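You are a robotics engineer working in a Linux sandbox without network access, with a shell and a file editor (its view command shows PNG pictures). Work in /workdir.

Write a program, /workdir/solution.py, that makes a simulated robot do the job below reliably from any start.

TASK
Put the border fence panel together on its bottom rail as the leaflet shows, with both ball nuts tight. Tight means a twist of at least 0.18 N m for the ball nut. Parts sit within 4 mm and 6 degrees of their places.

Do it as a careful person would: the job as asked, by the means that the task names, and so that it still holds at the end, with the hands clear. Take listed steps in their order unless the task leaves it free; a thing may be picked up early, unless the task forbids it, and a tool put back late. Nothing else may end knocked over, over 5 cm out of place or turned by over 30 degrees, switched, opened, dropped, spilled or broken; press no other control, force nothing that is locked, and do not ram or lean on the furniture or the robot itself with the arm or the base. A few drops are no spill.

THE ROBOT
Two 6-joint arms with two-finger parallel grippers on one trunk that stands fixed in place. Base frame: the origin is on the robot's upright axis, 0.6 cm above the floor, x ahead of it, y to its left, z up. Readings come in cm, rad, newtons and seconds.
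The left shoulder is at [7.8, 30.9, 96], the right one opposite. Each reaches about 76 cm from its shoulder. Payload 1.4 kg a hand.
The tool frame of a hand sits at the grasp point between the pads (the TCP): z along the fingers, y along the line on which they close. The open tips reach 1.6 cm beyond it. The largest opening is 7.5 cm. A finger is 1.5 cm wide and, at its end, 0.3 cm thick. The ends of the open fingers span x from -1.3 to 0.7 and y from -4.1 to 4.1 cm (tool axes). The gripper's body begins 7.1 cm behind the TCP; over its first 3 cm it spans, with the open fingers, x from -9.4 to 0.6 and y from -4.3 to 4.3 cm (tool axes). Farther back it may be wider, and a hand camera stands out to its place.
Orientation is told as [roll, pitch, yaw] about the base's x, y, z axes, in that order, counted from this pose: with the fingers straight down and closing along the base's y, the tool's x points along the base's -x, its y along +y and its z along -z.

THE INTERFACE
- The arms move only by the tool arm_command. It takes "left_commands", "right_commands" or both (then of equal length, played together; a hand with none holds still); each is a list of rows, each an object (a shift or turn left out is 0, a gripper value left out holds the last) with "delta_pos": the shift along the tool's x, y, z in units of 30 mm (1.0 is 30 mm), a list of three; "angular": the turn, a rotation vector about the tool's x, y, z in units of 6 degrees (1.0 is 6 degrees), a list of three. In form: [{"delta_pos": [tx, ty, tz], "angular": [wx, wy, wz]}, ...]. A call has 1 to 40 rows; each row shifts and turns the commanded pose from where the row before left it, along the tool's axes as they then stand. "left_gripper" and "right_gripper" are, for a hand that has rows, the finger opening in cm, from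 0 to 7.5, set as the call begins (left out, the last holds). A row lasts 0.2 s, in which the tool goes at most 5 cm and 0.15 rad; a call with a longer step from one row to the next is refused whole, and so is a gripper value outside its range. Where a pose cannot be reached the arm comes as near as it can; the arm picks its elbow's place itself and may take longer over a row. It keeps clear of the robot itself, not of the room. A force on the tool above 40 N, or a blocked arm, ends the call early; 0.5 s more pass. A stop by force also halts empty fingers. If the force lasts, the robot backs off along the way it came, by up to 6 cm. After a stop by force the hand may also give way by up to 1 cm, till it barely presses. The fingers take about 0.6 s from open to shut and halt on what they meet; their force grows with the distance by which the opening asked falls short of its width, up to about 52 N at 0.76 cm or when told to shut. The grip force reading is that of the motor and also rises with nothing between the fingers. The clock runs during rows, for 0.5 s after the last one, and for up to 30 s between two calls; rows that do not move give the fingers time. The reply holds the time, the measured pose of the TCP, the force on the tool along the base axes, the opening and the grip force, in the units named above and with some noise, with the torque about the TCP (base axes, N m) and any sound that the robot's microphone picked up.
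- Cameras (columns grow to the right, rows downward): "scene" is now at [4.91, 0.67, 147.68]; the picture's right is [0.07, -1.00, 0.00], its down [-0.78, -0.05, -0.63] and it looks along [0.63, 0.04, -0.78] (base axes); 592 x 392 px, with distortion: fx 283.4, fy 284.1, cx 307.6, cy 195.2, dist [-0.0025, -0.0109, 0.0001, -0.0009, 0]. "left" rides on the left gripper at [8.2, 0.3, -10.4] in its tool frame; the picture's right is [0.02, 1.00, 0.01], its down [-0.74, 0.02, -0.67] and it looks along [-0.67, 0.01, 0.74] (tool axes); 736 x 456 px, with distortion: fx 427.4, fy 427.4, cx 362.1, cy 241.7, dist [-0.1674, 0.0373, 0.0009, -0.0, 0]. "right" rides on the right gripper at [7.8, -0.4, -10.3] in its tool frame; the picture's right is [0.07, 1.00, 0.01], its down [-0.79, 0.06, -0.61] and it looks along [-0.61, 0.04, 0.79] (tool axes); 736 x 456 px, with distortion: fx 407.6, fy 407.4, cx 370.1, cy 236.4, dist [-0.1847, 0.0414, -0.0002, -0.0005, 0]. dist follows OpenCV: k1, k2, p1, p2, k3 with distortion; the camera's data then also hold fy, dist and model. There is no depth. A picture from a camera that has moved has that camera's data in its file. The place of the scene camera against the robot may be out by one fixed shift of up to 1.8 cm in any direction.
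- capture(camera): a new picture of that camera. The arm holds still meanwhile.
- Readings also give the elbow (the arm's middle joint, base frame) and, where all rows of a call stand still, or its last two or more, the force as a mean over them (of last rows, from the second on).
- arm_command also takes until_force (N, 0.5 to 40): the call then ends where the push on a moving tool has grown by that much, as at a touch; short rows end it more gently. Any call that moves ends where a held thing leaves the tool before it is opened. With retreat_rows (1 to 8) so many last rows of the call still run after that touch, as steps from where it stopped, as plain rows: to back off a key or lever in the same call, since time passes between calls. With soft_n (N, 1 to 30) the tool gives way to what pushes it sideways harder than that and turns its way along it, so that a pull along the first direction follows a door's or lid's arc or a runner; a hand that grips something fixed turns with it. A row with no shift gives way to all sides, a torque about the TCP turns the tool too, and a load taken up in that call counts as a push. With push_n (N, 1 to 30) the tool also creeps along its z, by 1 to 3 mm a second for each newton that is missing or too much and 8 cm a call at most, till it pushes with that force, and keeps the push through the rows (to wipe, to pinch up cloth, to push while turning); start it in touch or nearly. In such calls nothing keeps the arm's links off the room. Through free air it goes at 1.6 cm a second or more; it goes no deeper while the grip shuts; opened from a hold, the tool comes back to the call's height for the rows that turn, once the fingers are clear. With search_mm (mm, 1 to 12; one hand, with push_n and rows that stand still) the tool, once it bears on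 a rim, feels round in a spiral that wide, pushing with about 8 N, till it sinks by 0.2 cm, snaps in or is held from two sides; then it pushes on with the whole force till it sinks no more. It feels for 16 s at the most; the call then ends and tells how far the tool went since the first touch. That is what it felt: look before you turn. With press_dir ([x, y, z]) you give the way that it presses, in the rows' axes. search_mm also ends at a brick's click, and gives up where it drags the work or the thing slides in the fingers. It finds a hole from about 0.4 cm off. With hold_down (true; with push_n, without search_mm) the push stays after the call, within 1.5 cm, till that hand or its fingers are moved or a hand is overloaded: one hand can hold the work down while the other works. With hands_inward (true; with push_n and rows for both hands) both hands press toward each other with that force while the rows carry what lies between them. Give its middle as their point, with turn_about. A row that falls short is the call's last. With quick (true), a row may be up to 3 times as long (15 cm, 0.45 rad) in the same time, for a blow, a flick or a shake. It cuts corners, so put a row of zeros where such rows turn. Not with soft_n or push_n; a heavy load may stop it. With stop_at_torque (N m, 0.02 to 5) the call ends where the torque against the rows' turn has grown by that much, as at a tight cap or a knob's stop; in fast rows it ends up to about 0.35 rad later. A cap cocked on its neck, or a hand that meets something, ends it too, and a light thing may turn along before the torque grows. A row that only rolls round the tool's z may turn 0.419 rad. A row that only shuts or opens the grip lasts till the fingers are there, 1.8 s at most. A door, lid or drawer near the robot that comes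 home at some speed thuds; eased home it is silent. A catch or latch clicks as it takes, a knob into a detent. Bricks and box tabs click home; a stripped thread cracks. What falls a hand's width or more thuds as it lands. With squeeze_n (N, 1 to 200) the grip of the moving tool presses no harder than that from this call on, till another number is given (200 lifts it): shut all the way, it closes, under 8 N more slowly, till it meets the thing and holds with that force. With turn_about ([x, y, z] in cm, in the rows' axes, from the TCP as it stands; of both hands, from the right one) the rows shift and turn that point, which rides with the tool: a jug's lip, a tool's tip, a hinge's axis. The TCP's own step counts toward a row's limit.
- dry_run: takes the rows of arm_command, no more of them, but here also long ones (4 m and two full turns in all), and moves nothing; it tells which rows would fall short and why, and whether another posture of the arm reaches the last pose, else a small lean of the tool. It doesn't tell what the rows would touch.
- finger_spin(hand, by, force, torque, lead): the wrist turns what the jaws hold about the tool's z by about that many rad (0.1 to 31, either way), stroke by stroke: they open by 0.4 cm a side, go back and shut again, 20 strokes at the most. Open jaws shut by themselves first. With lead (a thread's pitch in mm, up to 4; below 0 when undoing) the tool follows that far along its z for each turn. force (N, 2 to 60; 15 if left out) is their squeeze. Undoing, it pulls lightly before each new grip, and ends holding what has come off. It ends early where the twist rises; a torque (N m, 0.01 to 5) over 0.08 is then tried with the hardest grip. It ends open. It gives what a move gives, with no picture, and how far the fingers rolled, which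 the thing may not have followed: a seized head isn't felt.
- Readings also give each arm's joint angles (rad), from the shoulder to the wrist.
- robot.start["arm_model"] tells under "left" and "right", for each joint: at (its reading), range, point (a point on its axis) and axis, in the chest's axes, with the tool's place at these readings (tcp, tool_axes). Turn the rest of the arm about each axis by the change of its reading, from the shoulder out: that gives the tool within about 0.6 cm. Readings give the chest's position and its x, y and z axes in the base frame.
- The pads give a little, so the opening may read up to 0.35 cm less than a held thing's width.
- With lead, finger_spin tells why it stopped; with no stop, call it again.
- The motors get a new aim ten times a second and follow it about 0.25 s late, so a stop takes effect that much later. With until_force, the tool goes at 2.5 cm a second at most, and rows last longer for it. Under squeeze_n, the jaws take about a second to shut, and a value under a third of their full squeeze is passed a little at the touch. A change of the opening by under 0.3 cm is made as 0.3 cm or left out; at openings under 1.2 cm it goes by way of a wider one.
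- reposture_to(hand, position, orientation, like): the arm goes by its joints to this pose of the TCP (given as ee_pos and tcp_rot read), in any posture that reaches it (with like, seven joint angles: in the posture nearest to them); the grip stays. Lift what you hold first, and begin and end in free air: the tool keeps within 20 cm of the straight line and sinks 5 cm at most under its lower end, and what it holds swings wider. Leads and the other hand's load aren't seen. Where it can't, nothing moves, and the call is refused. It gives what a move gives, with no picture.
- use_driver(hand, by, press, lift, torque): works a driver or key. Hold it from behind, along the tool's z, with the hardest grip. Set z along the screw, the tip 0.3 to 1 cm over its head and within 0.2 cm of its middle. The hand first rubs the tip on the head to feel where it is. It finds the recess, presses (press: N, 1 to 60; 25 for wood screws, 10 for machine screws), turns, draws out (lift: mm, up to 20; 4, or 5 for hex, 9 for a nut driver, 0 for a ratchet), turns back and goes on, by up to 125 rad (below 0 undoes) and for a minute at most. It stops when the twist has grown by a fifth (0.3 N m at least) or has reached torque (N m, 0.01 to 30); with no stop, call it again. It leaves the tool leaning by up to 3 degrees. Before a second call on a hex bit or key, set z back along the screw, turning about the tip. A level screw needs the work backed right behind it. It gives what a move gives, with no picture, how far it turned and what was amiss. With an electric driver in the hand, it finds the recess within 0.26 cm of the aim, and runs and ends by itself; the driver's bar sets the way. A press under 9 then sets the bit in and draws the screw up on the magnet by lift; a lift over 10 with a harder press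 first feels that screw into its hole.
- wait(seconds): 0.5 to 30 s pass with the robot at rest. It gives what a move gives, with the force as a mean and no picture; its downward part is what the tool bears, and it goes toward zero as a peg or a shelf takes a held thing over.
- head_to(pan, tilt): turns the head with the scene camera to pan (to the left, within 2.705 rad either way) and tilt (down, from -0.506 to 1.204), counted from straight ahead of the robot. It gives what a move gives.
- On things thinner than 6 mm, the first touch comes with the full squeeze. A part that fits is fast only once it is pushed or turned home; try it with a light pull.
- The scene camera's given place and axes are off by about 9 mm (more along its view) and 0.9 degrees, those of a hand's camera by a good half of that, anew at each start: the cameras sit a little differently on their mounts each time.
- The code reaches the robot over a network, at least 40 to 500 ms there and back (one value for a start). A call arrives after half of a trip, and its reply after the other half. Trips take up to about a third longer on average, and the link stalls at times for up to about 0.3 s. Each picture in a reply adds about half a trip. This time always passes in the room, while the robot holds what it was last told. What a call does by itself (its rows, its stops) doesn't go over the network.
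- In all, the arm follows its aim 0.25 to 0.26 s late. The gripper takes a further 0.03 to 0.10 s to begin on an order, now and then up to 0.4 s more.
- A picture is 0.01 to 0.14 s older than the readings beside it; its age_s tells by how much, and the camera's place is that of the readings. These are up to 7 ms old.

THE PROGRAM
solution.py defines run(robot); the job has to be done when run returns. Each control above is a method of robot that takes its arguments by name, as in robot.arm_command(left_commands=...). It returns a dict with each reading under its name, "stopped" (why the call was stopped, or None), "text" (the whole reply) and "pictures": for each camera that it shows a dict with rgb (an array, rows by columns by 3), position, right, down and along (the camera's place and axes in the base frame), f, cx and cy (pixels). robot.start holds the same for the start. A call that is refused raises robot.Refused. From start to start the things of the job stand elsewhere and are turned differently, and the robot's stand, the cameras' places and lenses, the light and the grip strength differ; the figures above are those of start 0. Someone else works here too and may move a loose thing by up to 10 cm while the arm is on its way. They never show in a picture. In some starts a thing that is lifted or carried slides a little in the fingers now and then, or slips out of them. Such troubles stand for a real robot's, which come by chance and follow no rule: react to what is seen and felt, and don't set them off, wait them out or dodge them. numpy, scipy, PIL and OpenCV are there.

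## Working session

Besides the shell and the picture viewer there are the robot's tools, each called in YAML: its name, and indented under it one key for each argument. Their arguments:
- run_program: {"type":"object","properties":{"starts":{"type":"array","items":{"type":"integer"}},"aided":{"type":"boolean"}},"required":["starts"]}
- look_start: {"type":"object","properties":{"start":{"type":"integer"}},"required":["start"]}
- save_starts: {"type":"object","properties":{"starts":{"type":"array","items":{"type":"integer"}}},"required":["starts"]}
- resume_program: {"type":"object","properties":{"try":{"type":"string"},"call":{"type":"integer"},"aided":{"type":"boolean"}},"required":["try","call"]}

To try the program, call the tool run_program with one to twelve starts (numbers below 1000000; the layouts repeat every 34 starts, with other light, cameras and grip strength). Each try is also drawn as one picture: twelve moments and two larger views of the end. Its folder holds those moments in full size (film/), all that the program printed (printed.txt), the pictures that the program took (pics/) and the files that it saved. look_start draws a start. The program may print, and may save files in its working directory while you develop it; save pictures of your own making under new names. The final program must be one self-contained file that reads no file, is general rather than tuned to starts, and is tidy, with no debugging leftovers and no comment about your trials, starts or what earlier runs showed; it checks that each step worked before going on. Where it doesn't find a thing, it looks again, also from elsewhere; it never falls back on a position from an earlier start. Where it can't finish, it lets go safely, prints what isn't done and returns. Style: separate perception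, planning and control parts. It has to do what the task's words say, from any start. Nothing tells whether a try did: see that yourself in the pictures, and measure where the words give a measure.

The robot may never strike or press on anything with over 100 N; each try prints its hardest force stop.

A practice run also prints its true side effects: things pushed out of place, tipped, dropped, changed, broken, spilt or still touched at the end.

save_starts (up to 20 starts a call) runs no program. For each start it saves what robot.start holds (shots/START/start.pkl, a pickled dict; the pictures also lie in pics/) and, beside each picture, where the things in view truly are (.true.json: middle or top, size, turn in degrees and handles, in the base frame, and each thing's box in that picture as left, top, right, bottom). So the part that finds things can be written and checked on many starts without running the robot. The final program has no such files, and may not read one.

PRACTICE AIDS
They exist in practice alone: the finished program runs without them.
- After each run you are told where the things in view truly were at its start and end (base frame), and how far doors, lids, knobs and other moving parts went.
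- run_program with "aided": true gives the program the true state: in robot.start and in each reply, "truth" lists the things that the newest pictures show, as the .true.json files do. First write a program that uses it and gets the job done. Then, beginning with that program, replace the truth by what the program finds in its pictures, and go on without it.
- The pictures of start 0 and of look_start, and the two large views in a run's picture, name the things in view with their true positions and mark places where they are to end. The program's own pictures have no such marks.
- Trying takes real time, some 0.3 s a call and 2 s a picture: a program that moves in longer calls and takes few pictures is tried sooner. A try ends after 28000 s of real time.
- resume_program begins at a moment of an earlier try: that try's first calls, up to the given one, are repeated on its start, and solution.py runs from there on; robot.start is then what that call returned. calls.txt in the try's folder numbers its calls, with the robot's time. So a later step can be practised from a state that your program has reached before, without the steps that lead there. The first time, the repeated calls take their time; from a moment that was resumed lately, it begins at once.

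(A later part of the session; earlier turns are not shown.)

```bash
cd /workdir/dev; cat src/60_driver.py src/65_eyes.py
```

```text
# =============================================================================
# Control: moving the arms
# =============================================================================

ROW_SHIFT, ROW_TURN, MOST_ROWS = 3.0, 6 * DEG, 40
FRICTION = np.array([0.005, 0.0045, 0.003, 0.005, 0.0075, 0.007])
FRICTION_UNDER_LOAD = np.array([0, 0.001, 0.0014, 0.003, 0.003, 0])
SMALLEST_STEP = np.array([0.0025, 0.004, 0.005, 0.006, 0.007, 0.006])
STEP_NOISE = np.array([0.0012, 0.002, 0.0025, 0.0025, 0.0022, 0.0022])
COMPLIANCE = 1 / np.array([80, 80, 80, 10, 10, 10])
JOINT_SETS = np.array(list(itertools.product((0, 1), repeat=6)))[1:]


class Setback(Exception):
    """A step did not work out; it may be tried again."""


def row_lengths(way):
    """The steps between joint angles, as shares of what one row can do."""
    rows = inverse(forward(way[:-1])) @ forward(way[1:])
    return np.maximum(norm(rows[:, :3, 3]) / 4, Rotation.from_matrix(rows[:, :3, :3]).magnitude() / 0.15)


class Trail:
    """Learns how far each joint rests behind its command: by friction, by a load and by an offset."""

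    def __init__(self, arm):
        self.arm = arm
        self.gains = np.tile([1.0, 1.0, 0.0], (6, 1))
        self.covariance = np.tile(np.diag(np.square([0.4, 0.3, 0.003])), (6, 1, 1))
        self.ways = np.zeros(6)

    def terms(self, joints, ways):
        borne, load = np.zeros(6), self.arm.load
        if load:
            links = link_frames(joints)
            centre = apply(links[6] @ load.local, load.shape.centre)
            borne = joint_twists(links, shift(*centre))[2] * 0.0981 * load.kind.mass * load.world.size ** 3
        friction = FRICTION + FRICTION_UNDER_LOAD * np.abs(gravity_torques(joints) - borne)
        return np.c_[ways * friction, borne * COMPLIANCE, np.ones(6)]

    def lead(self, joints, ways):
        return (self.terms(joints, ways) * self.gains).sum(axis=1)

    def learn(self, moved):
        terms = self.terms(self.arm.joints, self.ways) * moved[:, None]
        cross = np.einsum("jab,jb->ja", self.covariance, terms)
        variance = (cross * terms).sum(axis=1) + 0.003 ** 2
        miss = self.arm.command - self.arm.joints - (terms * self.gains).sum(axis=1)
        self.gains += cross * (np.clip(miss, -3 * np.sqrt(variance), 3 * np.sqrt(variance)) / variance)[:, None]
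        self.gains[:, 0] = self.gains[:, 0].clip(0.3, 3.0)
        self.covariance -= cross[:, :, None] * cross[:, None] / variance[:, None, None]
        self.covariance += np.diag(np.square([0.03, 0.02, 0.0002]))

    def forget_offset(self):
        self.gains[:, 2] = self.covariance[:, 2] = self.covariance[:, :, 2] = 0
        self.covariance[:, 2, 2] = 0.01 ** 2


class Driver:
    """Turns wished poses into rows for the robot, and keeps the arms' readings fresh."""

    def __init__(self, robot, world):
        self.robot, self.world = robot, world
        self.trails = {arm: Trail(arm) for arm in world.arms.values()}
        self.is_still = True

    def call(self, name, **arguments):
        try:
            reply = getattr(self.robot, name)(**arguments)
        except self.robot.Refused as refusal:
            raise Setback(f"{name} was refused: {refusal}") from refusal
        for arm in self.world.arms.values():
            arm.read(reply)
        return reply

    def play(self, arm, commands, opening=None, **options):
        """Plays joint commands, one to a row as far as a row goes. Tells whether all were carried out."""
        way = np.vstack([arm.command, commands])
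        commands = [command for start, stop, length in zip(way, way[1:], row_lengths(way))
                    for command in np.linspace(start, stop, int(length / 0.97) + 2)[1:]]
        for first in range(0, len(commands), MOST_ROWS):
            some = commands[first:first + MOST_ROWS]
            tools = forward(np.vstack([arm.command, some]))
            steps = [to_twist(step) for step in inverse(tools[:-1]) @ tools[1:]]
            options[f"{arm.name}_commands"] = [
                {"delta_pos": (step[:3] / ROW_SHIFT).tolist(), "angular": (step[3:] / ROW_TURN).tolist()}
                for step in steps]
            if opening is not None:
                options[f"{arm.name}_gripper"] = float(np.clip(opening, 0, FULL_OPENING))
            reply = self.call("arm_command", **options)
            self.is_still, arm.command = np.abs(some[-1] - arm.command).max() < 0.06, np.array(some[-1])
            if reply["stopped"] or "out of reach" in reply["text"]:
                arm.command = arm.joints
                self.trails[arm].forget_offset()
                return False
        return True

    def follow(self, arm, way, opening=None, free=True, strain=0.0, **options):
        """Leads the joints along a way, with commands that run ahead by what they trail and by the strain."""
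        trail, at, commands = self.trails[arm], arm.joints, []
        turned_at = at
        for joints in way:
            moves = np.abs(joints - at) > 0.3 * SMALLEST_STEP
            ways = np.where(moves, np.sign(joints - at), trail.ways)
            turned_at = np.where(ways != trail.ways, at, turned_at)
            trail.ways, at = ways, np.where(moves, joints, at)
            commands.append(joints + trail.lead(joints, ways))
        done = self.play(arm, np.add(commands, strain), opening, **options)
        if done and free:
            trail.learn((arm.joints - turned_at) * trail.ways > 0.003)
        return done

    def travel(self, arm, goal, opening=None):
        """Goes to the joint angles by a free path."""
        path = plan_path(self.world, arm, goal) if np.isfinite(goal).all() else None
        if path is None:
            raise Setback(f"the {arm.name} arm finds no way")
        way = []
        for start, stop in zip(path, path[1:]):
            for count in itertools.count(2):
                steps = np.minimum(np.minimum(np.arange(count) + 1, np.arange(count)[::-1] + 0.4) / 2.5, 1)
                leg = start + np.r_[0, np.cumsum(steps)][:, None] / steps.sum() * (stop - start)
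                if row_lengths(leg).max() < 0.85:
                    break
            way += list(leg[1:])
        if not self.follow(arm, way, opening):
            raise Setback(f"the {arm.name} arm was stopped on its way")

    def glide(self, arm, tool, step=0.7, **options):
        """Goes straight to a tool pose."""
        twist = to_twist(inverse(arm.pose) @ tool)
        count = int(max(norm(twist[:3]) / step, norm(twist[3:]) / 0.06)) + 2
        way = arm.solve(np.array([between(arm.pose, tool, share) for share in np.linspace(0, 1, count + 1)]))
        if joint_room(way).min() < -0.02:
            raise Setback(f"the {arm.name} arm cannot reach that far")
        way += (arm.joints - way[0]) * np.linspace(1, 0, count + 1)[:, None]
        return self.follow(arm, way[1:], **options)

    def settle(self, arm, tool, point, tolerances, tries=8, free=True):
        """Nudges the joints till the tool has the pose, judged in world axes at a point riding on it.

        A joint that sticks moves only by jumps, so each nudge uses the set of
        joints that is likely to leave the least error.
        """
        trail, riding = self.trails[arm], apply(inverse(arm.pose), point)
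        boost = np.zeros(6)
        for attempt in range(tries + 1):
            now = arm.pose
            miss = np.r_[apply(tool, riding) - apply(now, riding), to_twist(tool @ inverse(now))[3:]] / tolerances
            if norm(miss) < 1 + 0.07 * attempt or attempt == tries:
                return norm(miss)
            twists = joint_twists(arm.links(arm.joints), shift(*apply(now, riding))) / np.array(tolerances)[:, None]
            chosen = twists * JOINT_SETS[:, None]
            steps = np.linalg.pinv(chosen) @ miss * JOINT_SETS
            steps = np.sign(steps) * np.clip(np.abs(steps), SMALLEST_STEP, 0.03)
            step = steps[np.argmin(norm(miss - steps @ twists.T) ** 2 + ((chosen * STEP_NOISE) ** 2).sum(axis=(1, 2)))]
            boost *= np.sign(step) == trail.ways
            trail.ways, before = np.where(step != 0, np.sign(step), trail.ways), arm.joints
            resting = np.clip(arm.command - before, trail.lead(before, -0.8), trail.lead(before, 0.8))
            command = before + np.where(step != 0, step + trail.lead(before, trail.ways) + boost * trail.ways, resting)
            self.play(arm, [(arm.command + command) / 2, command] if norm(step) > 0.02 else [command])
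            moved = (arm.joints - before) * np.sign(step) > 0.0015
            boost = np.where(moved, 0, boost + 0.4 * SMALLEST_STEP)
            if free:
                trail.learn(moved)

    def press(self, arm, tools, point, forces):
        """Goes through the tool poses while a point that rides on the tool pushes with these forces (N)."""
        riding, way = apply(inverse(arm.pose), point), arm.solve(tools)
        if joint_room(way).min() < -0.02:
            raise Setback(f"the {arm.name} arm cannot reach that far")
        levers = np.array([joint_twists(arm.links(joints), shift(*apply(tool, riding)))[:3] / 100
                           for joints, tool in zip(way, tools)])
        torques = (levers * np.broadcast_to(forces, (len(way), 3))[..., None]).sum(axis=1)
        self.follow(arm, way, free=False, strain=torques * COMPLIANCE)

    def relax(self, arm):
        """Stops pushing and bearing: the hand gives way to what it holds."""
        trail = self.trails[arm]
        for _ in range(3):
            slack = arm.joints + trail.gains[:, 2]
            if (np.abs(arm.command - slack) < 0.008 + trail.lead(arm.joints, 1) - trail.lead(arm.joints, 0)).all():
                break
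            self.play(arm, [(arm.command + slack) / 2, slack])

    def rest(self, arm):
        """After a long move the joints creep on for a moment."""
        if not self.is_still:
            self.play(arm, [arm.command])

    def grip(self, arm, opening, **options):
        """Sets the fingers and waits till they are at rest."""
        self.play(arm, [arm.command], opening, **options)
        for _ in range(3):
            before = arm.opening
            if opening and abs(before - opening) < 0.3:
                break
            self.play(arm, [arm.command])
            if abs(arm.opening - before) < 0.03:
                break


class Eyes:
    """Takes pictures and brings what they show into the world."""

    def __init__(self, robot, world, driver):
        self.robot, self.world, self.driver = robot, world, driver

    def capture(self, name):
        return Picture(self.robot.capture(camera=name)["pictures"][name])

    def glance(self, arm, *things):
        """Measures these things with a hand's camera, and heeds nothing else."""
        self.driver.rest(arm)
        picture = self.capture(arm.name)
        for thing in things:
            self.world.measure(picture, arm.camera, thing, 0.62)

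    def look(self, arm, *wanted):
        """Measures the wanted things, and the near ones, with a hand's camera.

        Tells for each whether it was seen, or None if it was out of view.
        """
        self.driver.rest(arm)
        world, picture, fits, seen = self.world, self.capture(arm.name), {}, {}
        near = [part for part in world.parts if norm(part.centre - arm.camera.pose[:3, 3]) < CLOSE_VIEW
                and part.certainty and part.kind not in (LEAFLET, BOARD)]
        for thing in dict.fromkeys([world.rail, *wanted, *near]):
            least, upset = (0.5, isinstance(thing, Part)) if thing in wanted else (0.68, 0)
            fit = world.measure(picture, arm.camera, thing, max(least, 0.62 * (thing is world.rail)), upset)
            if thing in world.of_kind(BOTTOM_RAIL, RACK) and fit and fit.merit < 0.6 and fit.shown > 0.3:
                if self.follow_fixtures(self.capture("scene")):
                    fit = world.measure(picture, arm.camera, thing, least)
            fits[thing], seen[thing] = fit, fit and bool(fit.merit >= least)
        doubtful = []
        for part in near:
            fit = fits[part]
            if fit and part.kind in LOOSE_KINDS and not part.is_held and fit.shown > 0.55:
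                if fit.merit > 0.68:
                    part.note_sighting(arm.camera)
                elif part.certainty == SEEN:
                    part.certainty, seen[part] = SUSPECT, False
                elif not seen[part]:
                    doubtful.append(part)
        if doubtful or world.unsure or world.missing(*LOOSE_KINDS):
            finder = Finder(world, picture, arm.camera, [part for part in world.unsure if not seen.get(part)])
            finder.trace_boards(0.8)
            self.drop_gone(finder, doubtful)
            finder.find_parts()
        return seen

    def drop_gone(self, finder, doubtful):
        for part in doubtful:
            if finder.is_gone(part):
                self.world.lose(part)

    def follow_fixtures(self, scene):
        """Tells whether someone has moved the bottom rail or a board, and notes where to."""
        world, moves = self.world, [0]
        for fixture in world.of_kind(BOTTOM_RAIL, RACK, BOARD):
            fit, before = world.match(scene, world.head, fixture), fixture.centre
            if fit and fit.merit < 0.55:
                world.measure(scene, world.head, fixture, upset=4.0)
                moves.append(norm(fixture.centre - before))
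        return max(moves) > 0.3

    def overview(self):
        """Looks over the whole bench with the head's camera, for what has been moved or is not yet found."""
        world, scene = self.world, self.capture("scene")
        if world.head is None:
            world.head = Frame(world, scene.told_pose, [1.1, 1.1, 1.3, 0.01, 0.01, 0.01])
        self.follow_fixtures(scene)
        finder = Finder(world, scene, world.head)
        finder.find_fixtures()
        if not world.missing(*FIXTURES):
            fits = {part: world.match(scene, world.head, part) for part in world.parts if part.is_loose and part.certainty}
            self.drop_gone(finder, [part for part, fit in fits.items() if not fit or fit.merit < 0.5])
            finder.find_parts()
        return scene
```

```bash
cd /workdir/dev; cat src/70_skills.py src/80_job.py
```

```text
# =============================================================================
# Control: skills
# =============================================================================

PARKED = np.array([0.9, -0.45, 0.15, 1.1, 0, 0])
ROUGH = (0.25, 0.25, 0.3, 0.03, 0.03, 0.03)
GRASPING = (0.13, 0.13, 0.13, 0.02, 0.02, 0.03)
MATING = (0.1, 0.1, 0.35, 0.02, 0.02, 0.035)
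SLIP = (0.12, 0.01, 0.12, 0.004, 0.03, 0.004)
SETTLING = (0.1, 0.1, 0.2, 0.02, 0.02, 0.03)
NUDGE = (0.15, 0.15, 0.003, 0.0003, 0.0003, 0.01)


def parked(arm):
    return PARKED * (SIDES[arm.name], 1, 1, 1, 1, 1)


class Hands:
    """What the two arms can do with a part."""

    def __init__(self, world, driver, eyes):
        self.world, self.driver, self.eyes = world, driver, eyes

    def park(self, arm):
        if np.abs(parked(arm) - arm.joints).max() > 0.05:
            self.driver.travel(arm, parked(arm))

    def go(self, arm, joints, opening=None):
        """Travels to the joint angles, sending the other arm away if that is in the way."""
        other = self.world.other(arm)
        if np.isfinite(joints).all():
            (centres, radii), (others, sizes) = arm.spheres(joints, arm.opening), other.spheres(other.joints, other.opening)
            if (cdist(centres, others) - radii[:, None] - sizes).min() < 9:
                self.park(other)
        try:
            self.driver.travel(arm, joints, opening)
        except Setback:
            self.park(other)
            self.driver.travel(arm, joints, opening)

    def go_to_any(self, arm, views):
        """Takes the open hand to the first of the view points that it can get to."""
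        for joints in views[:3]:
            with contextlib.suppress(Setback):
                self.driver.travel(arm, joints, FULL_OPENING)
                return True
        return False

    def inspect(self, part, arm):
        """Looks at a part, from new view points if need be. Tells whether it is where it is thought to be."""
        for looker in (None, arm, self.world.other(arm)):
            if not looker or self.go_to_any(looker, views_of_part(self.world, looker, part, (18, 34))):
                if self.eyes.look(looker or arm, part)[part]:
                    return True
            if part not in self.world.parts:
                return False
        self.world.lose(part)
        return False

    def has_load(self, arm):
        width = arm.load.kind.width * self.world.size
        return 0.6 * width < arm.opening < 1.45 * width

    def check_grip(self, arm):
        if not self.has_load(arm):
            raise Setback(f"the {arm.load.kind.name} is not in the fingers")

    def reach_for(self, arm, part, hold, opening):
        """Brings the open fingers round a part."""
        driver = self.driver
        for _ in range(3):
            expected = part.centre
            self.go(arm, arm.solve(standoff(part.kind, part.pose @ hold)), opening)
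            if not self.eyes.look(arm, part)[part]:
                if part in self.world.parts:
                    self.inspect(part, arm)
                raise Setback(f"the {part.kind.name} is not to be seen where it was")
            if norm(part.centre - expected) < 0.8:
                break
        grasp = part.pose @ hold
        driver.settle(arm, standoff(part.kind, grasp), arm.pose[:3, 3], ROUGH, 3)
        driver.glide(arm, grasp)
        if driver.settle(arm, grasp, apply(arm.pose, (0, 0, 1)), GRASPING, 4) > 5:
            driver.glide(arm, standoff(part.kind, grasp))
            part.upset(0.5)
            raise Setback(f"the fingers do not get round the {part.kind.name}")

    def pick(self, move):
        arm, part, driver = move.arm, move.part, self.driver
        self.reach_for(arm, part, move.hold, move.opening)
        driver.grip(arm, 0)
        driver.relax(arm)
        self.world.seize(arm, part)
        self.check_grip(arm)
        self.lift(arm, lift_of(part.kind))
        self.eyes.look(arm, part)

    def lift(self, arm, rise):
        """Raises the load, by stages if it comes out of a hole in which it may jam."""
        start = arm.pose
        for height in (1.8, rise) if arm.load.kind in BARS else (rise,):
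            self.driver.glide(arm, shift(z=height) @ start, free=height == rise)
            if arm.pose[2, 3] - start[2, 3] < 0.85 * height - 1.1:
                raise Setback(f"the {arm.load.kind.name} does not come up")
        self.check_grip(arm)

    def aim(self, mates, axes, height):
        """The tool pose that holds the carried part, with these axes against the rail, so high above where it mates."""
        part = mates[0].part
        place = pose((self.world.rail.pose @ axes)[:3, :3])
        points, targets = np.array([mate.point for mate in mates]), np.array([mate.there for mate in mates])
        if len(mates) > 1:
            run = targets[-1] - targets[0]
            place = turn(Z, wrap(np.arctan2(run[1], run[0]) - heading(place), np.pi)) @ place
        place[:3, 3] = targets.mean(axis=0) + height * UP - apply(place, points.mean(axis=0) * self.world.size)
        return place @ inverse(part.local)

    def confirm(self, arm, mates, limit):
        """Looks at the mates, with the other hand too if need be, till their gaps are well known."""
        things = dict.fromkeys([mate.base for mate in mates] + [arm.load])
        helper, used = self.world.other(arm), [arm]
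        self.eyes.look(arm, *things)
        for _ in range(1 + len(mates)):
            worst = max(mates, key=lambda mate: mate.doubt)
            if worst.doubt < limit or not self.go_to_any(helper, views_of_mate(self.world, helper, worst)):
                break
            self.eyes.look(helper, *things)
            used = [helper]
        return used[0], things

    def engage(self, arm, mates, axes):
        """Lowers the load till its mates have entered each other."""
        driver, part = self.driver, arm.load
        span = max(abs(mate.point[0]) for mate in mates)
        tolerances = np.minimum(MATING, (1, 1, 1, 1, 1, 0.12 / (span + 1)))

        def middle():
            return np.mean([mate.here for mate in mates], axis=0)

        def is_in():
            if part.kind is TOP_RAIL:
                part.loosen(SLIP, arm.pose)
                self.eyes.look(watcher, *things)
            log('   depth', [mate.here - mate.there for mate in mates], (arm.command - arm.joints - driver.trails[arm].lead(arm.joints, 0)) * 1e3)
            return all(mate.here[2] < mate.there[2] - 0.4 for mate in mates)

        for attempt in range(4):
            if attempt or part.kind is TOP_RAIL or mates[0].doubt > 0.13:
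                driver.glide(arm, self.aim(mates, axes, 0.9))
                watcher, things = self.confirm(arm, mates, 0.1 / (1 + attempt))
                log('doubt', mates[0].doubt, rel_truth(part))
            if part.kind is POST:
                diagonal = self.world.rail.pose[:3, :2] @ (np.sign(mates[0].base_point[0]), -(-1) ** attempt) / 2 ** 0.5
                tools = corner_first(self.aim(mates, axes, 0), mates[0].there, diagonal)
                driver.glide(arm, tools[0])
                driver.settle(arm, tools[0], middle(), tolerances, 5)
                driver.press(arm, tools, middle(), np.outer(np.arange(len(tools)) > 6, 1.5 * diagonal)
                             - np.outer(np.arange(len(tools)) > 2, 2 * UP))
            else:
                driver.settle(arm, self.aim(mates, axes, 0.6), middle(), tolerances, 5)
                driver.glide(arm, self.aim(mates, axes, -0.7), 0.3, free=False)
            if is_in():
                return
            tool = self.aim(mates, axes, -0.4)
            driver.press(arm, spiral(tool, middle(), 0.35, 0.3 / (span + 6)), middle(), -2.5 * UP)
            if is_in():
                return
            part.loosen(SLIP, arm.pose)
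            self.world.rail.loosen(NUDGE)
        raise Setback(f"the {part.kind.name} does not go in")

    def let_go(self, arm, seat, opening):
        part = arm.load
        self.driver.relax(arm)
        part.seat = seat
        part.ride_on(self.world.rail if seat else self.world.table)
        self.driver.grip(arm, max(opening, arm.opening + 1.0))
        part.loosen(SETTLING)
        if seat:
            self.world.rail.loosen(NUDGE)
        self.driver.glide(arm, standoff(part.kind, arm.pose), 1.0)

    def bring(self, arm, tool):
        self.go(arm, arm.solve(tool))
        self.check_grip(arm)
        arm.load.loosen(SLIP, arm.pose)

    def set_down(self, arm, station):
        driver, part = self.driver, arm.load

        def tool(height):
            return shift(z=height) @ station.pose @ inverse(part.local)

        self.bring(arm, tool(station.rise))
        self.eyes.look(arm, part)
        driver.glide(arm, tool(0.6))
        driver.settle(arm, tool(0.5), part.centre, (0.4, 0.4, 0.25, 0.02, 0.02, 0.08), 4)
        driver.press(arm, tool(np.linspace(0.4, -0.1, 5)), part.centre, -0.5 * UP)

    def fit(self, arm, station):
        """Takes the load to its seat."""
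        driver, part, seat = self.driver, arm.load, station.seat
        stages = stages_of(self.world, part, seat, station.pose)
        axes = inverse(self.world.rail.pose) @ station.pose
        self.bring(arm, self.aim(stages[0], axes, 2.5))
        if seat.kind is SHOE:
            driver.glide(arm, self.aim(stages[0], axes, 0.8))
            self.confirm(arm, stages[0], 0.08)
            driver.settle(arm, self.aim(stages[0], axes, 0.15), part.point(), (0.07, 0.07, 0.12, 0.03, 0.03, 0.025))
        else:
            for mates in stages:
                self.engage(arm, mates, axes)
            depth = self.world.on_rail(seat.x, seat.z)[2, 3] - mates[0].there[2]
            driver.glide(arm, self.aim(mates, axes, depth - 0.3), 0.4, free=False)

    def carry_out(self, move):
        arm, part, seat = move.arm, move.part, move.target.seat
        if not part.is_held:
            return self.pick(move)
        if seat:
            self.fit(arm, move.target)
        else:
            self.set_down(arm, move.target)
        self.let_go(arm, seat, move.opening)
        if not self.inspect(part, arm):
            raise Setback(f"the {part.kind.name} is not where it was put")
        log('PUT', part.kind.name, seat and (seat.x, round(seat.misfit(part), 2)), rel_truth(part))
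        if seat and seat.misfit(part) > 1:
            part.seat = None
            raise Setback(f"the {part.kind.name} does not sit right")


# =============================================================================
# Control: the job
# =============================================================================

class Job:
    def __init__(self, robot):
        self.robot, self.world = robot, World()
        for name in SIDES:
            self.world.arms[name] = Arm(self.world, name, robot.start, robot.start["pictures"][name])
        self.driver = Driver(robot, self.world)
        self.eyes = Eyes(robot, self.world, self.driver)
        self.hands = Hands(self.world, self.driver, self.eyes)

    def get_bearings(self):
        """Draws the arms in and aside, and finds the fixtures, turning the head if it must."""
        for arm in self.world.arms.values():
            drawn_in = np.r_[arm.joints[0], PARKED[1:]]
            self.driver.follow(arm, np.r_[np.linspace(arm.joints, drawn_in, 8), np.linspace(drawn_in, parked(arm), 14)])
        self.driver.call("wait", seconds=0.5)
        pan, tilt = self.robot.start["head pan, tilt"]
        for aside in (0.3, -0.3, 0):
            scene = self.eyes.overview()
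            if not self.world.missing(*FIXTURES):
                return scene
            self.driver.call("head_to", pan=pan + aside, tilt=tilt)
            self.world.head = None
        raise Setback("the bottom rail, the boards and the leaflet are not all to be seen")

    def calibrate(self, arm):
        """Learns the errors of an arm and its camera from views of the rail and of its own fingers."""
        world = self.world
        self.eyes.glance(arm, arm)
        for distances in ((28, 38), (20, 30), (18, 28)):
            last = unit(arm.camera.pose[:3, 3] - world.rail.centre)
            views = views_of_part(world, arm, world.rail, distances, lambda way: (way @ last < 0.88) & (way[:, 2] > 0.55))
            if self.hands.go_to_any(arm, views):
                self.eyes.glance(arm, world.rail, arm)

    def search(self, scene, most_views):
        """Looks round with the hands, and in between with the head, till the kit is complete."""
        world = self.world
        search, vain_views = Search(world, scene, world.clue), 0
        for _ in range(most_views):
            if not world.missing(*LOOSE_KINDS):
                break
            vain_views += not world.unsure
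            if vain_views % 5 == 2 or len(world.of_kind(*BARS)) < 6 and vain_views < 2:
                self.overlook()
                vain_views += 1
            arm, views = search.next_views()
            if self.hands.go_to_any(arm, views):
                self.eyes.look(arm)
                search.note_view(arm)
            else:
                self.hands.park(world.other(arm))
        world.clue = None

    def overlook(self):
        for arm in self.world.arms.values():
            self.hands.park(arm)
        return self.eyes.overview()

    def prepare(self):
        scene = self.get_bearings()
        for arm in self.world.arms.values():
            self.hands.park(self.world.other(arm))
            self.calibrate(arm)
        self.search(scene, 25)

    def recover(self):
        """After a setback: lets an empty hand open, and takes the hands up from the work."""
        for arm in self.world.arms.values():
            if arm.load and not self.hands.has_load(arm):
                kind = arm.load.kind
                self.world.lose(arm.load)
                self.driver.grip(arm, kind.width + 1.5)
                self.driver.glide(arm, standoff(kind, arm.pose))
            elif arm.load:
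                self.driver.glide(arm, shift(z=2) @ arm.pose)

    def step(self):
        """Makes the next move. Tells whether there was one."""
        world = self.world
        if not any(arm.load for arm in world.arms.values()):
            self.eyes.overview()
            if world.clue is not None:
                self.search(self.overlook(), 12)
        move = next_move(world)
        if move:
            log('MOVE', move.part.kind.name, move.arm.name, move.part.centre, 'cost %.1f' % move.cost, 'hold', move.hold[:3, 3], 'tilt %.0f' % (np.arccos(-move.hold[2, 2]) / DEG), move.target.seat.x if move.target.seat else move.target.pose[:3, 3])
            try:
                self.hands.carry_out(move)
            except Setback as setback:
                print(f"Setback: {setback}.")
                log('SETBACK', setback)
                move.part.setbacks += 1
                self.recover()
        return move is not None
```

```bash
cd /workdir/dev; cat src/50_plan.py src/52_moves.py src/53_order.py
```

```text
# =============================================================================
# Planning: room to move, and paths through it
# =============================================================================

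JOINT_LEVERS = np.array([55, 50, 40, 25, 22, 12])
TRAVEL_MARGIN = 2.4


def cargo_spheres(kind, size, in_tool):
    """Rows of x, y, z and radius that cover a part which has this pose in the tool."""
    spheres = []
    for low, high in kind.shape.boxes * size:
        half = (high - low) / 2
        radius = 0.95 * norm(np.sort(half)[:2])
        reach = np.eye(3)[half.argmax()] * max(half.max() - 0.7 * radius, 0)
        for share in np.linspace(-1, 1, int(1.5 * norm(reach) / radius) + 2):
            spheres.append((*apply(in_tool, (low + high) / 2 + share * reach), radius))
    return np.array(spheres)


class Room:
    """What one arm has to keep clear of. Each box has a factor on the margin that it needs."""

    def __init__(self, world, arm, without=(), partner=True):
        self.arm = arm
        boxes = [(np.eye(4), (-50, -150, 0), (200, 150, world.bench), 0.35)]
        boxes += [(np.eye(4), low, high, 1.5) for low, high in ROBOT_BODY.boxes]
        boxes += [(world.table.pose, *box, 0.5) for box in world.clutter]
        for part in world.parts:
            if part not in without and part.parent is not arm:
                for low, high in part.shape.boxes * part.size:
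                    is_support = part.kind is BOTTOM_RAIL or (part.kind in (RACK, BOARD) and low[2] == 0)
                    boxes.append((part.pose, low, high, 0.35 if is_support else 1.0))
        frames, lows, highs, cares = (np.array(column, np.float32) for column in zip(*boxes))
        to_local = inverse(frames @ shift(*(lows + highs).T / 2)).astype(np.float32)
        self.to_local, self.halves, self.cares = to_local[:, :3], (highs - lows)[..., None] / 2, cares[:, None]
        self.is_flat = (highs - lows)[:, :2].min(axis=1) > 12
        self.balls = np.array([(6, 30 * side, 94, 6.0) for side in SIDES.values()])
        if partner:
            other = world.other(arm)
            self.add_arm(other, other.joints, other.opening)

    def add_arm(self, arm, joints, opening):
        self.balls = np.r_[self.balls, np.column_stack(arm.spheres(joints, opening))]

    def box_distances(self, points):
        """Rows: boxes. Columns: points."""
        local = self.to_local @ np.vstack([points.T, np.ones(len(points))]).astype(np.float32)
        outside = np.maximum(np.abs(local, out=local) - self.halves, 0, out=local)
        return np.sqrt(np.einsum("bin,bin->bn", outside, outside))

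    def gaps(self, points, radii, least_care=0.0):
        """The clearance of each sphere, divided by the factor of what is nearest."""
        to_boxes = (self.box_distances(points) - radii) / np.maximum(self.cares, least_care)
        to_balls = (cdist(points, self.balls[:, :3]) - self.balls[:, 3]).min(axis=1) - radii
        return np.minimum(to_boxes.min(axis=0), to_balls / 2)

    def ease(self, joints, opening, cargo=None, travelling=False):
        """For each row of joint angles, the clearance as a share of the margin that is wanted."""
        if len(joints) > 60:
            return np.concatenate([self.ease(some, opening, cargo, travelling) for some in np.array_split(joints, 2)])
        centres, radii = self.arm.spheres(joints, opening, cargo)
        first = len(LINK_SPHERES)
        gaps = self.gaps(centres.reshape(-1, 3), np.tile(radii, len(joints)), 0.8 * travelling).reshape(len(joints), -1)
        own = (norm(centres[:, first:, None] - centres[:, None, :4]) - radii[:4]).min(axis=2) - radii[first:]
        gaps[:, first:] = np.minimum(gaps[:, first:], own)
        if travelling:
            return gaps[:, 2:].min(axis=1) / TRAVEL_MARGIN
        wanted = np.minimum(0.4 + 0.08 * norm(centres[0] - self.arm.links(joints[0])[6, :3, 3]) - 0.04 * opening, 2.0)
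        return (gaps / wanted)[:, 2:].min(axis=1)


class PathFinder:
    """Bidirectional random trees in joint space. Long parts are carried nearly level."""

    def __init__(self, world, arm, goal, demand=1.0):
        self.arm, self.room, self.demand = arm, Room(world, arm), demand
        self.ends = np.array([arm.joints, goal])
        self.cargo = self.upright = None
        if arm.load:
            in_tool = arm.load.local
            self.cargo = cargo_spheres(arm.load.kind, world.size, in_tool)
            if arm.load.kind in (*BARS, TOP_RAIL):
                self.upright = in_tool[:3, 2]
                self.most_lean = self.leans(self.ends).max() + 0.4
        self.end_ease = self.room.ease(self.ends, arm.opening, self.cargo, True)
        self.least_room = min(0.03, joint_room(self.ends).min() - 0.001)

    def leans(self, joints):
        return np.arccos(np.clip(self.arm.links(joints)[:, 6, 2, :3] @ self.upright, -1, 1))

    def allows(self, joints):
        good = joint_room(joints) >= self.least_room
        if self.upright is not None:
            good &= self.leans(joints) < self.most_lean
        if good.any():
            from_ends = norm((joints[good, None] - self.ends) * JOINT_LEVERS)
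            needed = np.minimum(1, (self.end_ease - 0.1 + 0.05 * from_ends).min(axis=1))
            ease = self.room.ease(joints[good], self.arm.opening, self.cargo, True)
            good[good] = ease >= np.minimum(needed, needed * self.demand)
        return good

    def advance(self, start, goal):
        """The farthest allowed point on the straight way, and whether that is the goal."""
        way = np.linspace(start, goal, int(norm((goal - start) * JOINT_LEVERS) / 1.5) + 3)
        for first in range(1, len(way), 15):
            good = self.allows(way[first:first + 15])
            if not good.all():
                return way[max(first + good.argmin() - 2, 0)], False
        return goal, True

    def shorten(self, path):
        for _ in range(2):
            rest = [point for a, b in zip(path, path[1:]) for point in np.linspace(a, b, 4)[1:]]
            path = path[:1]
            while rest:
                index = next((k for k in range(len(rest) - 1, 0, -1) if self.advance(path[-1], rest[k])[1]), 0)
                path, rest = path + [rest[index]], rest[index + 1:]
            path.reverse()
        return path

    def find(self):
        """Joint angles from the present ones to the goal, or None."""
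        start, goal = self.ends
        if self.advance(start, goal)[1]:
            return [start, goal]
        random = np.random.default_rng(0)
        samples = start + random.uniform(-0.2, 1.2, (1500, 1)).clip(0, 1) * (goal - start)
        samples += random.normal(0, 1, samples.shape) * random.uniform(3, 22, (len(samples), 1)) / JOINT_LEVERS
        trees = [[[start]], [[goal]]]
        batches = (batch[self.allows(batch)] for batch in np.split(samples, 30))
        for count, sample in enumerate(itertools.islice(itertools.chain.from_iterable(batches), 200)):
            for tree in trees[::-1 if count % 2 else 1]:
                branch = min(tree, key=lambda each: norm((each[-1] - sample) * JOINT_LEVERS))
                sample, joined = self.advance(branch[-1], sample)
                tree.append(branch + [sample])
            if joined:
                return self.shorten(trees[0][-1] + trees[1][-1][-2::-1])
        return None


def plan_path(world, arm, goal):
    return PathFinder(world, arm, goal).find() or PathFinder(world, arm, goal, 0.5).find()


# =============================================================================
# Planning: grasps, and moves from one place to another
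# =============================================================================

TILTS = np.arange(-50, 101, 6) * DEG
FINGERTIP = 1.62
EASY_MOVE = 3.0
HAND_BULGES = np.array([(9.2, 0, -11.5), (-8.0, 0, -7.1), (-4.4, 0, -18)])

# Where a part may be gripped: x and z on the part, and the drawback of that spot.
GRIP_SPOTS = {
    SHOE: [(0, 0.6, 0)],
    PLAIN: [(0, 18.2, 0.2), (0, 16.5, 0.1), (0, 14.0, 0), (0, 10.5, 0)],
    TWISTED: [(0, 20.2, 0.2), (0, 18.5, 0.1), (0, 16.8, 0)],
    POST: [(0, 14.8, 0.1), (0, 13.0, 0), (0, 10.5, 0)],
    TOP_RAIL: [(x, 0.4, (x / 5) ** 2) for x in (0, -2, 2, -4, 4, -6, 6)],
    NUT: [(0, BALL_HEIGHT, 0)],
    FINIAL: [(0, 1.2, 0), (0, 4.1, 2.5)],
}


@dataclass(eq=False)
class Seat:
    """Where the leaflet wants a part: along the bottom rail, with its foot this high over the bench.
    It comes straight down from a rise above that."""
    kind: Kind
    x: float
    z: float
    rise: float

    def stations(self, world):
        return [Station(world.on_rail(self.x, self.z) @ turn(Z, yaw), self.rise, self)
                for yaw in np.arange(0, 6.28, self.kind.period)]

    def misfit(self, part):
        """How far a part is off this seat, as a share of what will do."""
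        place = inverse(part.world.on_rail(self.x, self.z)) @ part.pose
        yaw = wrap(heading(place), self.kind.period) * (self.kind is not NUT)
        play = 0.3 + 0.03 * (self.z - RAIL_TOP) * (self.z > RAIL_TOP)
        return max(norm(place[:2, 3]) / play, abs(place[2, 3]) / 0.3, lean(place) / (5 * DEG), abs(yaw) / (8 * DEG))


PICKETS = list(zip((PLAIN, TWISTED, TWISTED, PLAIN), PICKET_PLACES))
SHORT_FIRST = sorted(PICKETS, key=lambda picket: picket[0] is TWISTED)
LEAFLET_STEPS = [
    [Seat(SHOE, x, RAIL_TOP, 3) for x in PICKET_PLACES],
    [Seat(kind, x, HOLE_FLOOR, 7) for kind, x in SHORT_FIRST],
    [Seat(POST, x, HOLE_FLOOR, 6) for x in POST_PLACES],
    [Seat(TOP_RAIL, 0, HOLE_FLOOR + POST_SHOULDER, 8)],
    [Seat(NUT, x, HOLE_FLOOR + POST_SHOULDER + TOP_RAIL_THICKNESS, 4) for x in POST_PLACES],
    [Seat(FINIAL, x, HOLE_FLOOR + kind.shape.extent[2] - SOCKET_DEPTH, 4) for kind, x in SHORT_FIRST],
]


@dataclass
class Station:
    """A pose of a part, how far the part moves straight up or down there, and the seat that this is, if any."""
    pose: np.ndarray
    rise: float
    seat: Seat = None


@dataclass
class Holds:
    """Tool poses in a part's axes, their drawbacks, and how wide the fingers open for them."""
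    poses: np.ndarray
    drawbacks: np.ndarray
    opening: float


@dataclass
class Move:
    """One pick and place. The hold is the tool's pose in the part's axes."""
    part: Part
    arm: Arm
    hold: np.ndarray
    opening: float
    target: Station
    cost: float


def cheapest(moves):
    return min((move for move in moves if move and np.isfinite(move.cost)), key=lambda move: move.cost, default=None)


def lift_of(kind):
    return 5.0 if kind in BARS else 3.5


def holds_across(world, kind, place, closings):
    """Tool poses in the axes of a part that has this pose, with the fingers closing in these directions."""
    holds, drawbacks = [np.zeros((0, 4, 4))], [np.zeros(0)]
    for closing, (x, z, drawback) in itertools.product(closings, GRIP_SPOTS[kind]):
        along_axis = abs(closing @ place[:3, 2])
        if max(abs(closing[2]), along_axis) < 0.6:
            spot = apply(place, np.array([x, 0, z]) * world.size)
            height = spot[2] - (place[2, 3] if kind is SHOE and lean(place) < 0.6 else world.support(spot))
            depth = np.clip(FINGERTIP + 0.25 - height, 0.4, 1.3)
            lift = np.maximum((FINGERTIP - depth) * np.cos(TILTS) + 0.45 * np.abs(np.sin(TILTS)) + 0.2 - height, 0)
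            front = unit(np.cross(UP, closing))
            upright = pose(np.c_[front, closing, np.cross(front, closing)], spot)
            holds.append(inverse(place) @ shift(z=lift) @ upright @ turn(Y, -TILTS) @ shift(z=-depth))
            drawbacks.append(drawback + 3 * along_axis + 0.1 * (TILTS - 0.5) ** 2)
    holds, drawbacks = np.concatenate(holds), np.concatenate(drawbacks)
    spine = np.outer(np.linspace(0, kind.shape.extent[2] * world.size, 20), UP)
    x, _, z = np.moveaxis((inverse(holds)[:, None] @ shift(*spine.T))[..., :3, 3], -1, 0)
    is_clear = ~((z < PALM + 0.6) & (x > -11) & (x < 10)).any(axis=1)
    return holds[is_clear], drawbacks[is_clear]


def possible_holds(world, kind, place):
    """By the faces with the fingers wide or narrow and, for small things, also over the corners."""
    width, around = kind.width * world.size, turn(Z, np.arange(24) * 15 * DEG)[:, :3, 1]
    level = apply(turn(Z, np.arctan2(place[1, 2], place[0, 2])), around)
    poses, drawbacks = holds_across(world, kind, place, level if kind is NUT else around[::6] @ place[:3, :3].T)
    if kind is TOP_RAIL:
        poses, drawbacks = (each[np.abs(poses[:, 0, 1]) < 0.5] for each in (poses, drawbacks))
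    holds = [Holds(poses, drawbacks, width + 1.6), Holds(poses, drawbacks + 0.6, width + 0.9)]
    if kind in (SHOE, FINIAL):
        poses, drawbacks = holds_across(world, kind, place, np.delete(around, np.s_[::6], 0) @ place[:3, :3].T)
        holds.append(Holds(poses, drawbacks + 1.5, 1.33 * width + 0.9))
    return holds


def standoff(kind, tools):
    """The poses from which the open hand comes to these grasps, and to which it withdraws."""
    if kind in BARS:
        return tools @ shift(z=-4.5)
    return shift(z=2.5 if kind is FINIAL else 1.5) @ tools @ shift(z=-3.0)


def swung(tool, point, axis, angles):
    """The tool pose turned by each of the angles about an axis through a point."""
    swings = np.array([from_twist(np.r_[0, 0, 0, angle * axis]) for angle in angles])
    return shift(*point) @ swings @ shift(*-point) @ tool


def spiral(tool, point, radius, swing):
    """Tool poses that spiral out from this one and back, swinging about the upright through a point."""
    rows = np.arange(1, 25)
    growth = np.minimum(rows / 17, (rows[-1] - rows) / 5).clip(0, 1)
    offsets = shift(radius * growth * np.cos(1.0 * rows), radius * growth * np.sin(1.0 * rows))
    return offsets @ swung(tool, point, UP, swing * growth * np.sin(0.6 * rows))


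def corner_first(tool, point, diagonal):
    """Tool poses that dip one corner of a blunt foot into its hole, slide it home and set it upright."""
    rows = np.arange(20)
    along = np.interp(rows, (4, 10), (-0.4, 0.05))
    height = np.interp(rows, (0, 4, 12, 19), (0.7, 0, 0, -0.4))
    tilt = np.interp(rows, (10, 17), (0.13, 0))
    return shift(*(np.outer(diagonal, along) + np.outer(UP, height))) @ swung(tool, point, np.cross(UP, diagonal), tilt)


class MovePlanner:
    """Chooses the arm, the grasp and, where one move will not do, a stopover for a part."""

    def __init__(self, world, part, without=()):
        self.world, self.part, self.kind = world, part, part.kind
        self.rooms = {arm: Room(world, arm, [part, *without], partner=False) for arm in world.arms.values()}
        if part.is_held:
            self.grasps = [(part.parent, Holds(inverse(part.local)[None], np.zeros(1), part.parent.opening + 1.2))]
        else:
            self.grasps = self.grasps_at([Station(part.pose, lift_of(part.kind))], possible_holds(world, part.kind, part.pose))

    def costs(self, arm, stations, holds, rough=False):
        """How awkward it is to work at each station (rows) with each hold; rough leaves out the obstacles."""
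        places = np.array([station.pose for station in stations])[:, None]
        tools = places @ holds.poses
        away, above = standoff(self.kind, tools), shift(z=[[station.rise] for station in stations]) @ tools
        keys = [tools, away, above] + ([] if rough else [(tools + away) / 2, (tools + above) / 2])
        if self.kind is NUT and stations[0].seat:
            keys += [places @ turn(Z, swing) @ holds.poses for swing in (-0.6, -1.2)]
        joints = arm.solve(np.stack(keys, axis=2))
        lowest = (tools[..., 2, :3] @ HAND_BULGES.T + tools[..., 2, 3:]).min(axis=-1)
        room = joint_room(joints).min(axis=2) * (lowest > self.world.bench + 2.3)
        costs = np.where(room > 0.015, 2 * np.maximum(1 - room / 0.2, 0) ** 2, np.inf)
        costs += np.nan_to_num(0.5 * joints[..., 0, 4] ** 4) + holds.drawbacks
        for key in range(0 if rough else len(keys)):
            alive = np.isfinite(costs)
            if alive.any():
                ease = self.rooms[arm].ease(joints[alive, key], holds.opening)
                costs[alive] += np.where(ease > 0.3, 3 * np.maximum(1 - ease / 1.3, 0) ** 2, np.inf)
        return costs

    def grasps_at(self, stations, choices):
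        """Pairs of an arm and the holds that it can use at one of the stations, with that cost in their drawbacks."""
        grasps, random = [], np.random.default_rng()
        for arm, holds in itertools.product(self.rooms, choices if stations else []):
            costs = self.costs(arm, stations, holds).min(axis=0) + random.uniform(0, self.part.setbacks, len(holds.poses))
            usable = np.argsort(costs)[:min(np.isfinite(costs).sum(), 120)]
            if len(usable):
                grasps.append((arm, Holds(holds.poses[usable], costs[usable], holds.opening)))
        return grasps

    def best_move(self, grasps, targets):
        best = None
        for arm, holds in sorted(grasps, key=lambda grasp: grasp[1].drawbacks[0]):
            if not best or holds.drawbacks[0] < best.cost:
                costs = self.costs(arm, targets, holds)
                target, hold = np.unravel_index(costs.argmin(), costs.shape)
                best = cheapest([best, Move(self.part, arm, holds.poses[hold], holds.opening, targets[target], costs.min())])
        return best

    def rough_costs(self, grasps, targets):
        return np.min([np.full(len(targets), np.inf)] + [self.costs(arm, targets, holds, True).min(axis=1)
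                                                         for arm, holds in grasps], axis=0)

    def stopovers(self, leaning, count=150):
        """Flat, free places where the part can rest with this lean, and how cramped each is."""
        world, kind, random = self.world, self.kind, np.random.default_rng()
        spots = bench_grid(world, 1.0)
        spots = random.choice(spots[np.hypot(spots[:, 0] - 6, np.abs(spots[:, 1]) - 30) < 58], 4000)
        places = shift(*spots.T) @ turn(Z, random.uniform(-np.pi, np.pi, len(spots))) @ kind.resting(leaning, world.size)
        spheres = cargo_spheres(kind, world.size, np.eye(4))
        points = (places[:, None] @ shift(*spheres[:, :3].T))[..., :3, 3]
        points[..., 2] = world.bench + 1
        room = Room(world, None, [self.part], partner=False)
        to_things = room.box_distances(points.reshape(-1, 3))[~room.is_flat].min(axis=0).reshape(len(places), -1)
        to_edges = world.inside_boards(points) * np.sign(world.inside_boards(spots))[:, None] + 0.8
        gaps = (np.min([to_things, to_edges, world.inside_bench(points), world.off_chocks(points)], 0) - spheres[:, 3]).min(1)
        if kind in BARS:
            gaps = np.minimum(gaps, np.abs(apply(inverse(world.rail.pose), spots)[:, 0]) - 22)
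        chosen = np.flatnonzero(gaps > np.clip(gaps.max() - 1, 0.5, 2.5))[:count]
        headroom = room.box_distances(spots[chosen] + 12 * UP).min(axis=0)
        return [Station(place, 3.0) for place in places[chosen]], 0.5 * np.maximum(11 - headroom, 0)

    def by_stopover(self, targets):
        """The first of two moves that bring the part to one of the targets, with the cost of both.
        A small thing that lies may be laid down again, another way round."""
        may_lie = self.kind in (NUT, FINIAL, SHOE) and lean(self.part.pose) > 0.5
        moves = []
        for leaning in (0, self.kind.leans[0]) if may_lie else (0,):
            stopovers, cramped = self.stopovers(leaning)
            if not stopovers:
                continue
            onward = self.grasps_at(targets, possible_holds(self.world, self.kind, stopovers[0].pose)[:1])
            dead_end = (15 + 5 * leaning) * bool(targets)
            rough = cramped + self.rough_costs(self.grasps, stopovers) + np.minimum(self.rough_costs(onward, stopovers), dead_end)
            for rank, index in enumerate(np.argsort(rough)[:min(np.isfinite(rough).sum(), 40)]):
                move = self.best_move(self.grasps, [stopovers[index]])
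                if move:
                    second = self.best_move(onward, [stopovers[index]])
                    move.cost += 1 + 0.3 * cramped[index] + (min(second.cost, dead_end) if second else dead_end)
                    moves.append(move)
                if moves and cheapest(moves).cost < 1 + 0.3 * rank:
                    break
        return cheapest(moves)

    def plan(self, targets, direct_only=False):
        direct = self.best_move(self.grasps, targets) if targets else None
        if not self.grasps or direct_only or (direct and direct.cost < EASY_MOVE):
            return direct
        return cheapest([direct, self.by_stopover(targets)])


# =============================================================================
# Planning: what to do next
# =============================================================================

def open_seats(world):
    taken = [part.seat for part in world.parts]
    return [seat for step in LEAFLET_STEPS for seat in step if seat not in taken]


def is_ready(world, seat):
    """Whether all is in place that cannot be fitted after this seat is filled."""
    waiting = open_seats(world)
    if seat.kind in (SHOE, *BARS):
        return seat is next(other for other in waiting if other.x == seat.x)
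    return waiting[0].kind is seat.kind


def plan_for(world, seats, parts, without=()):
    """The best move of one of the parts toward one of the seats."""
    planners = [MovePlanner(world, part, without) for part in parts if any(part.kind is seat.kind for seat in seats)]
    for direct_only, seat in itertools.product((True, False), seats):
        move = cheapest(planner.plan(seat.stations(world), direct_only) for planner in planners if planner.kind is seat.kind)
        if move and (move.cost < EASY_MOVE or not direct_only):
            return move
    return None


def next_move(world):
    """The next move in the leaflet's order, or None."""
    held = [part for part in world.parts if part.is_held]
    parts = held or [part for part in world.parts if part.is_loose and part.certainty == SURE and part.setbacks < 5]
    for step in LEAFLET_STEPS:
        move = plan_for(world, [seat for seat in step if seat in open_seats(world) and is_ready(world, seat)], parts)
        if move:
            return move
    return MovePlanner(world, held[0]).plan([]) if held else None
```

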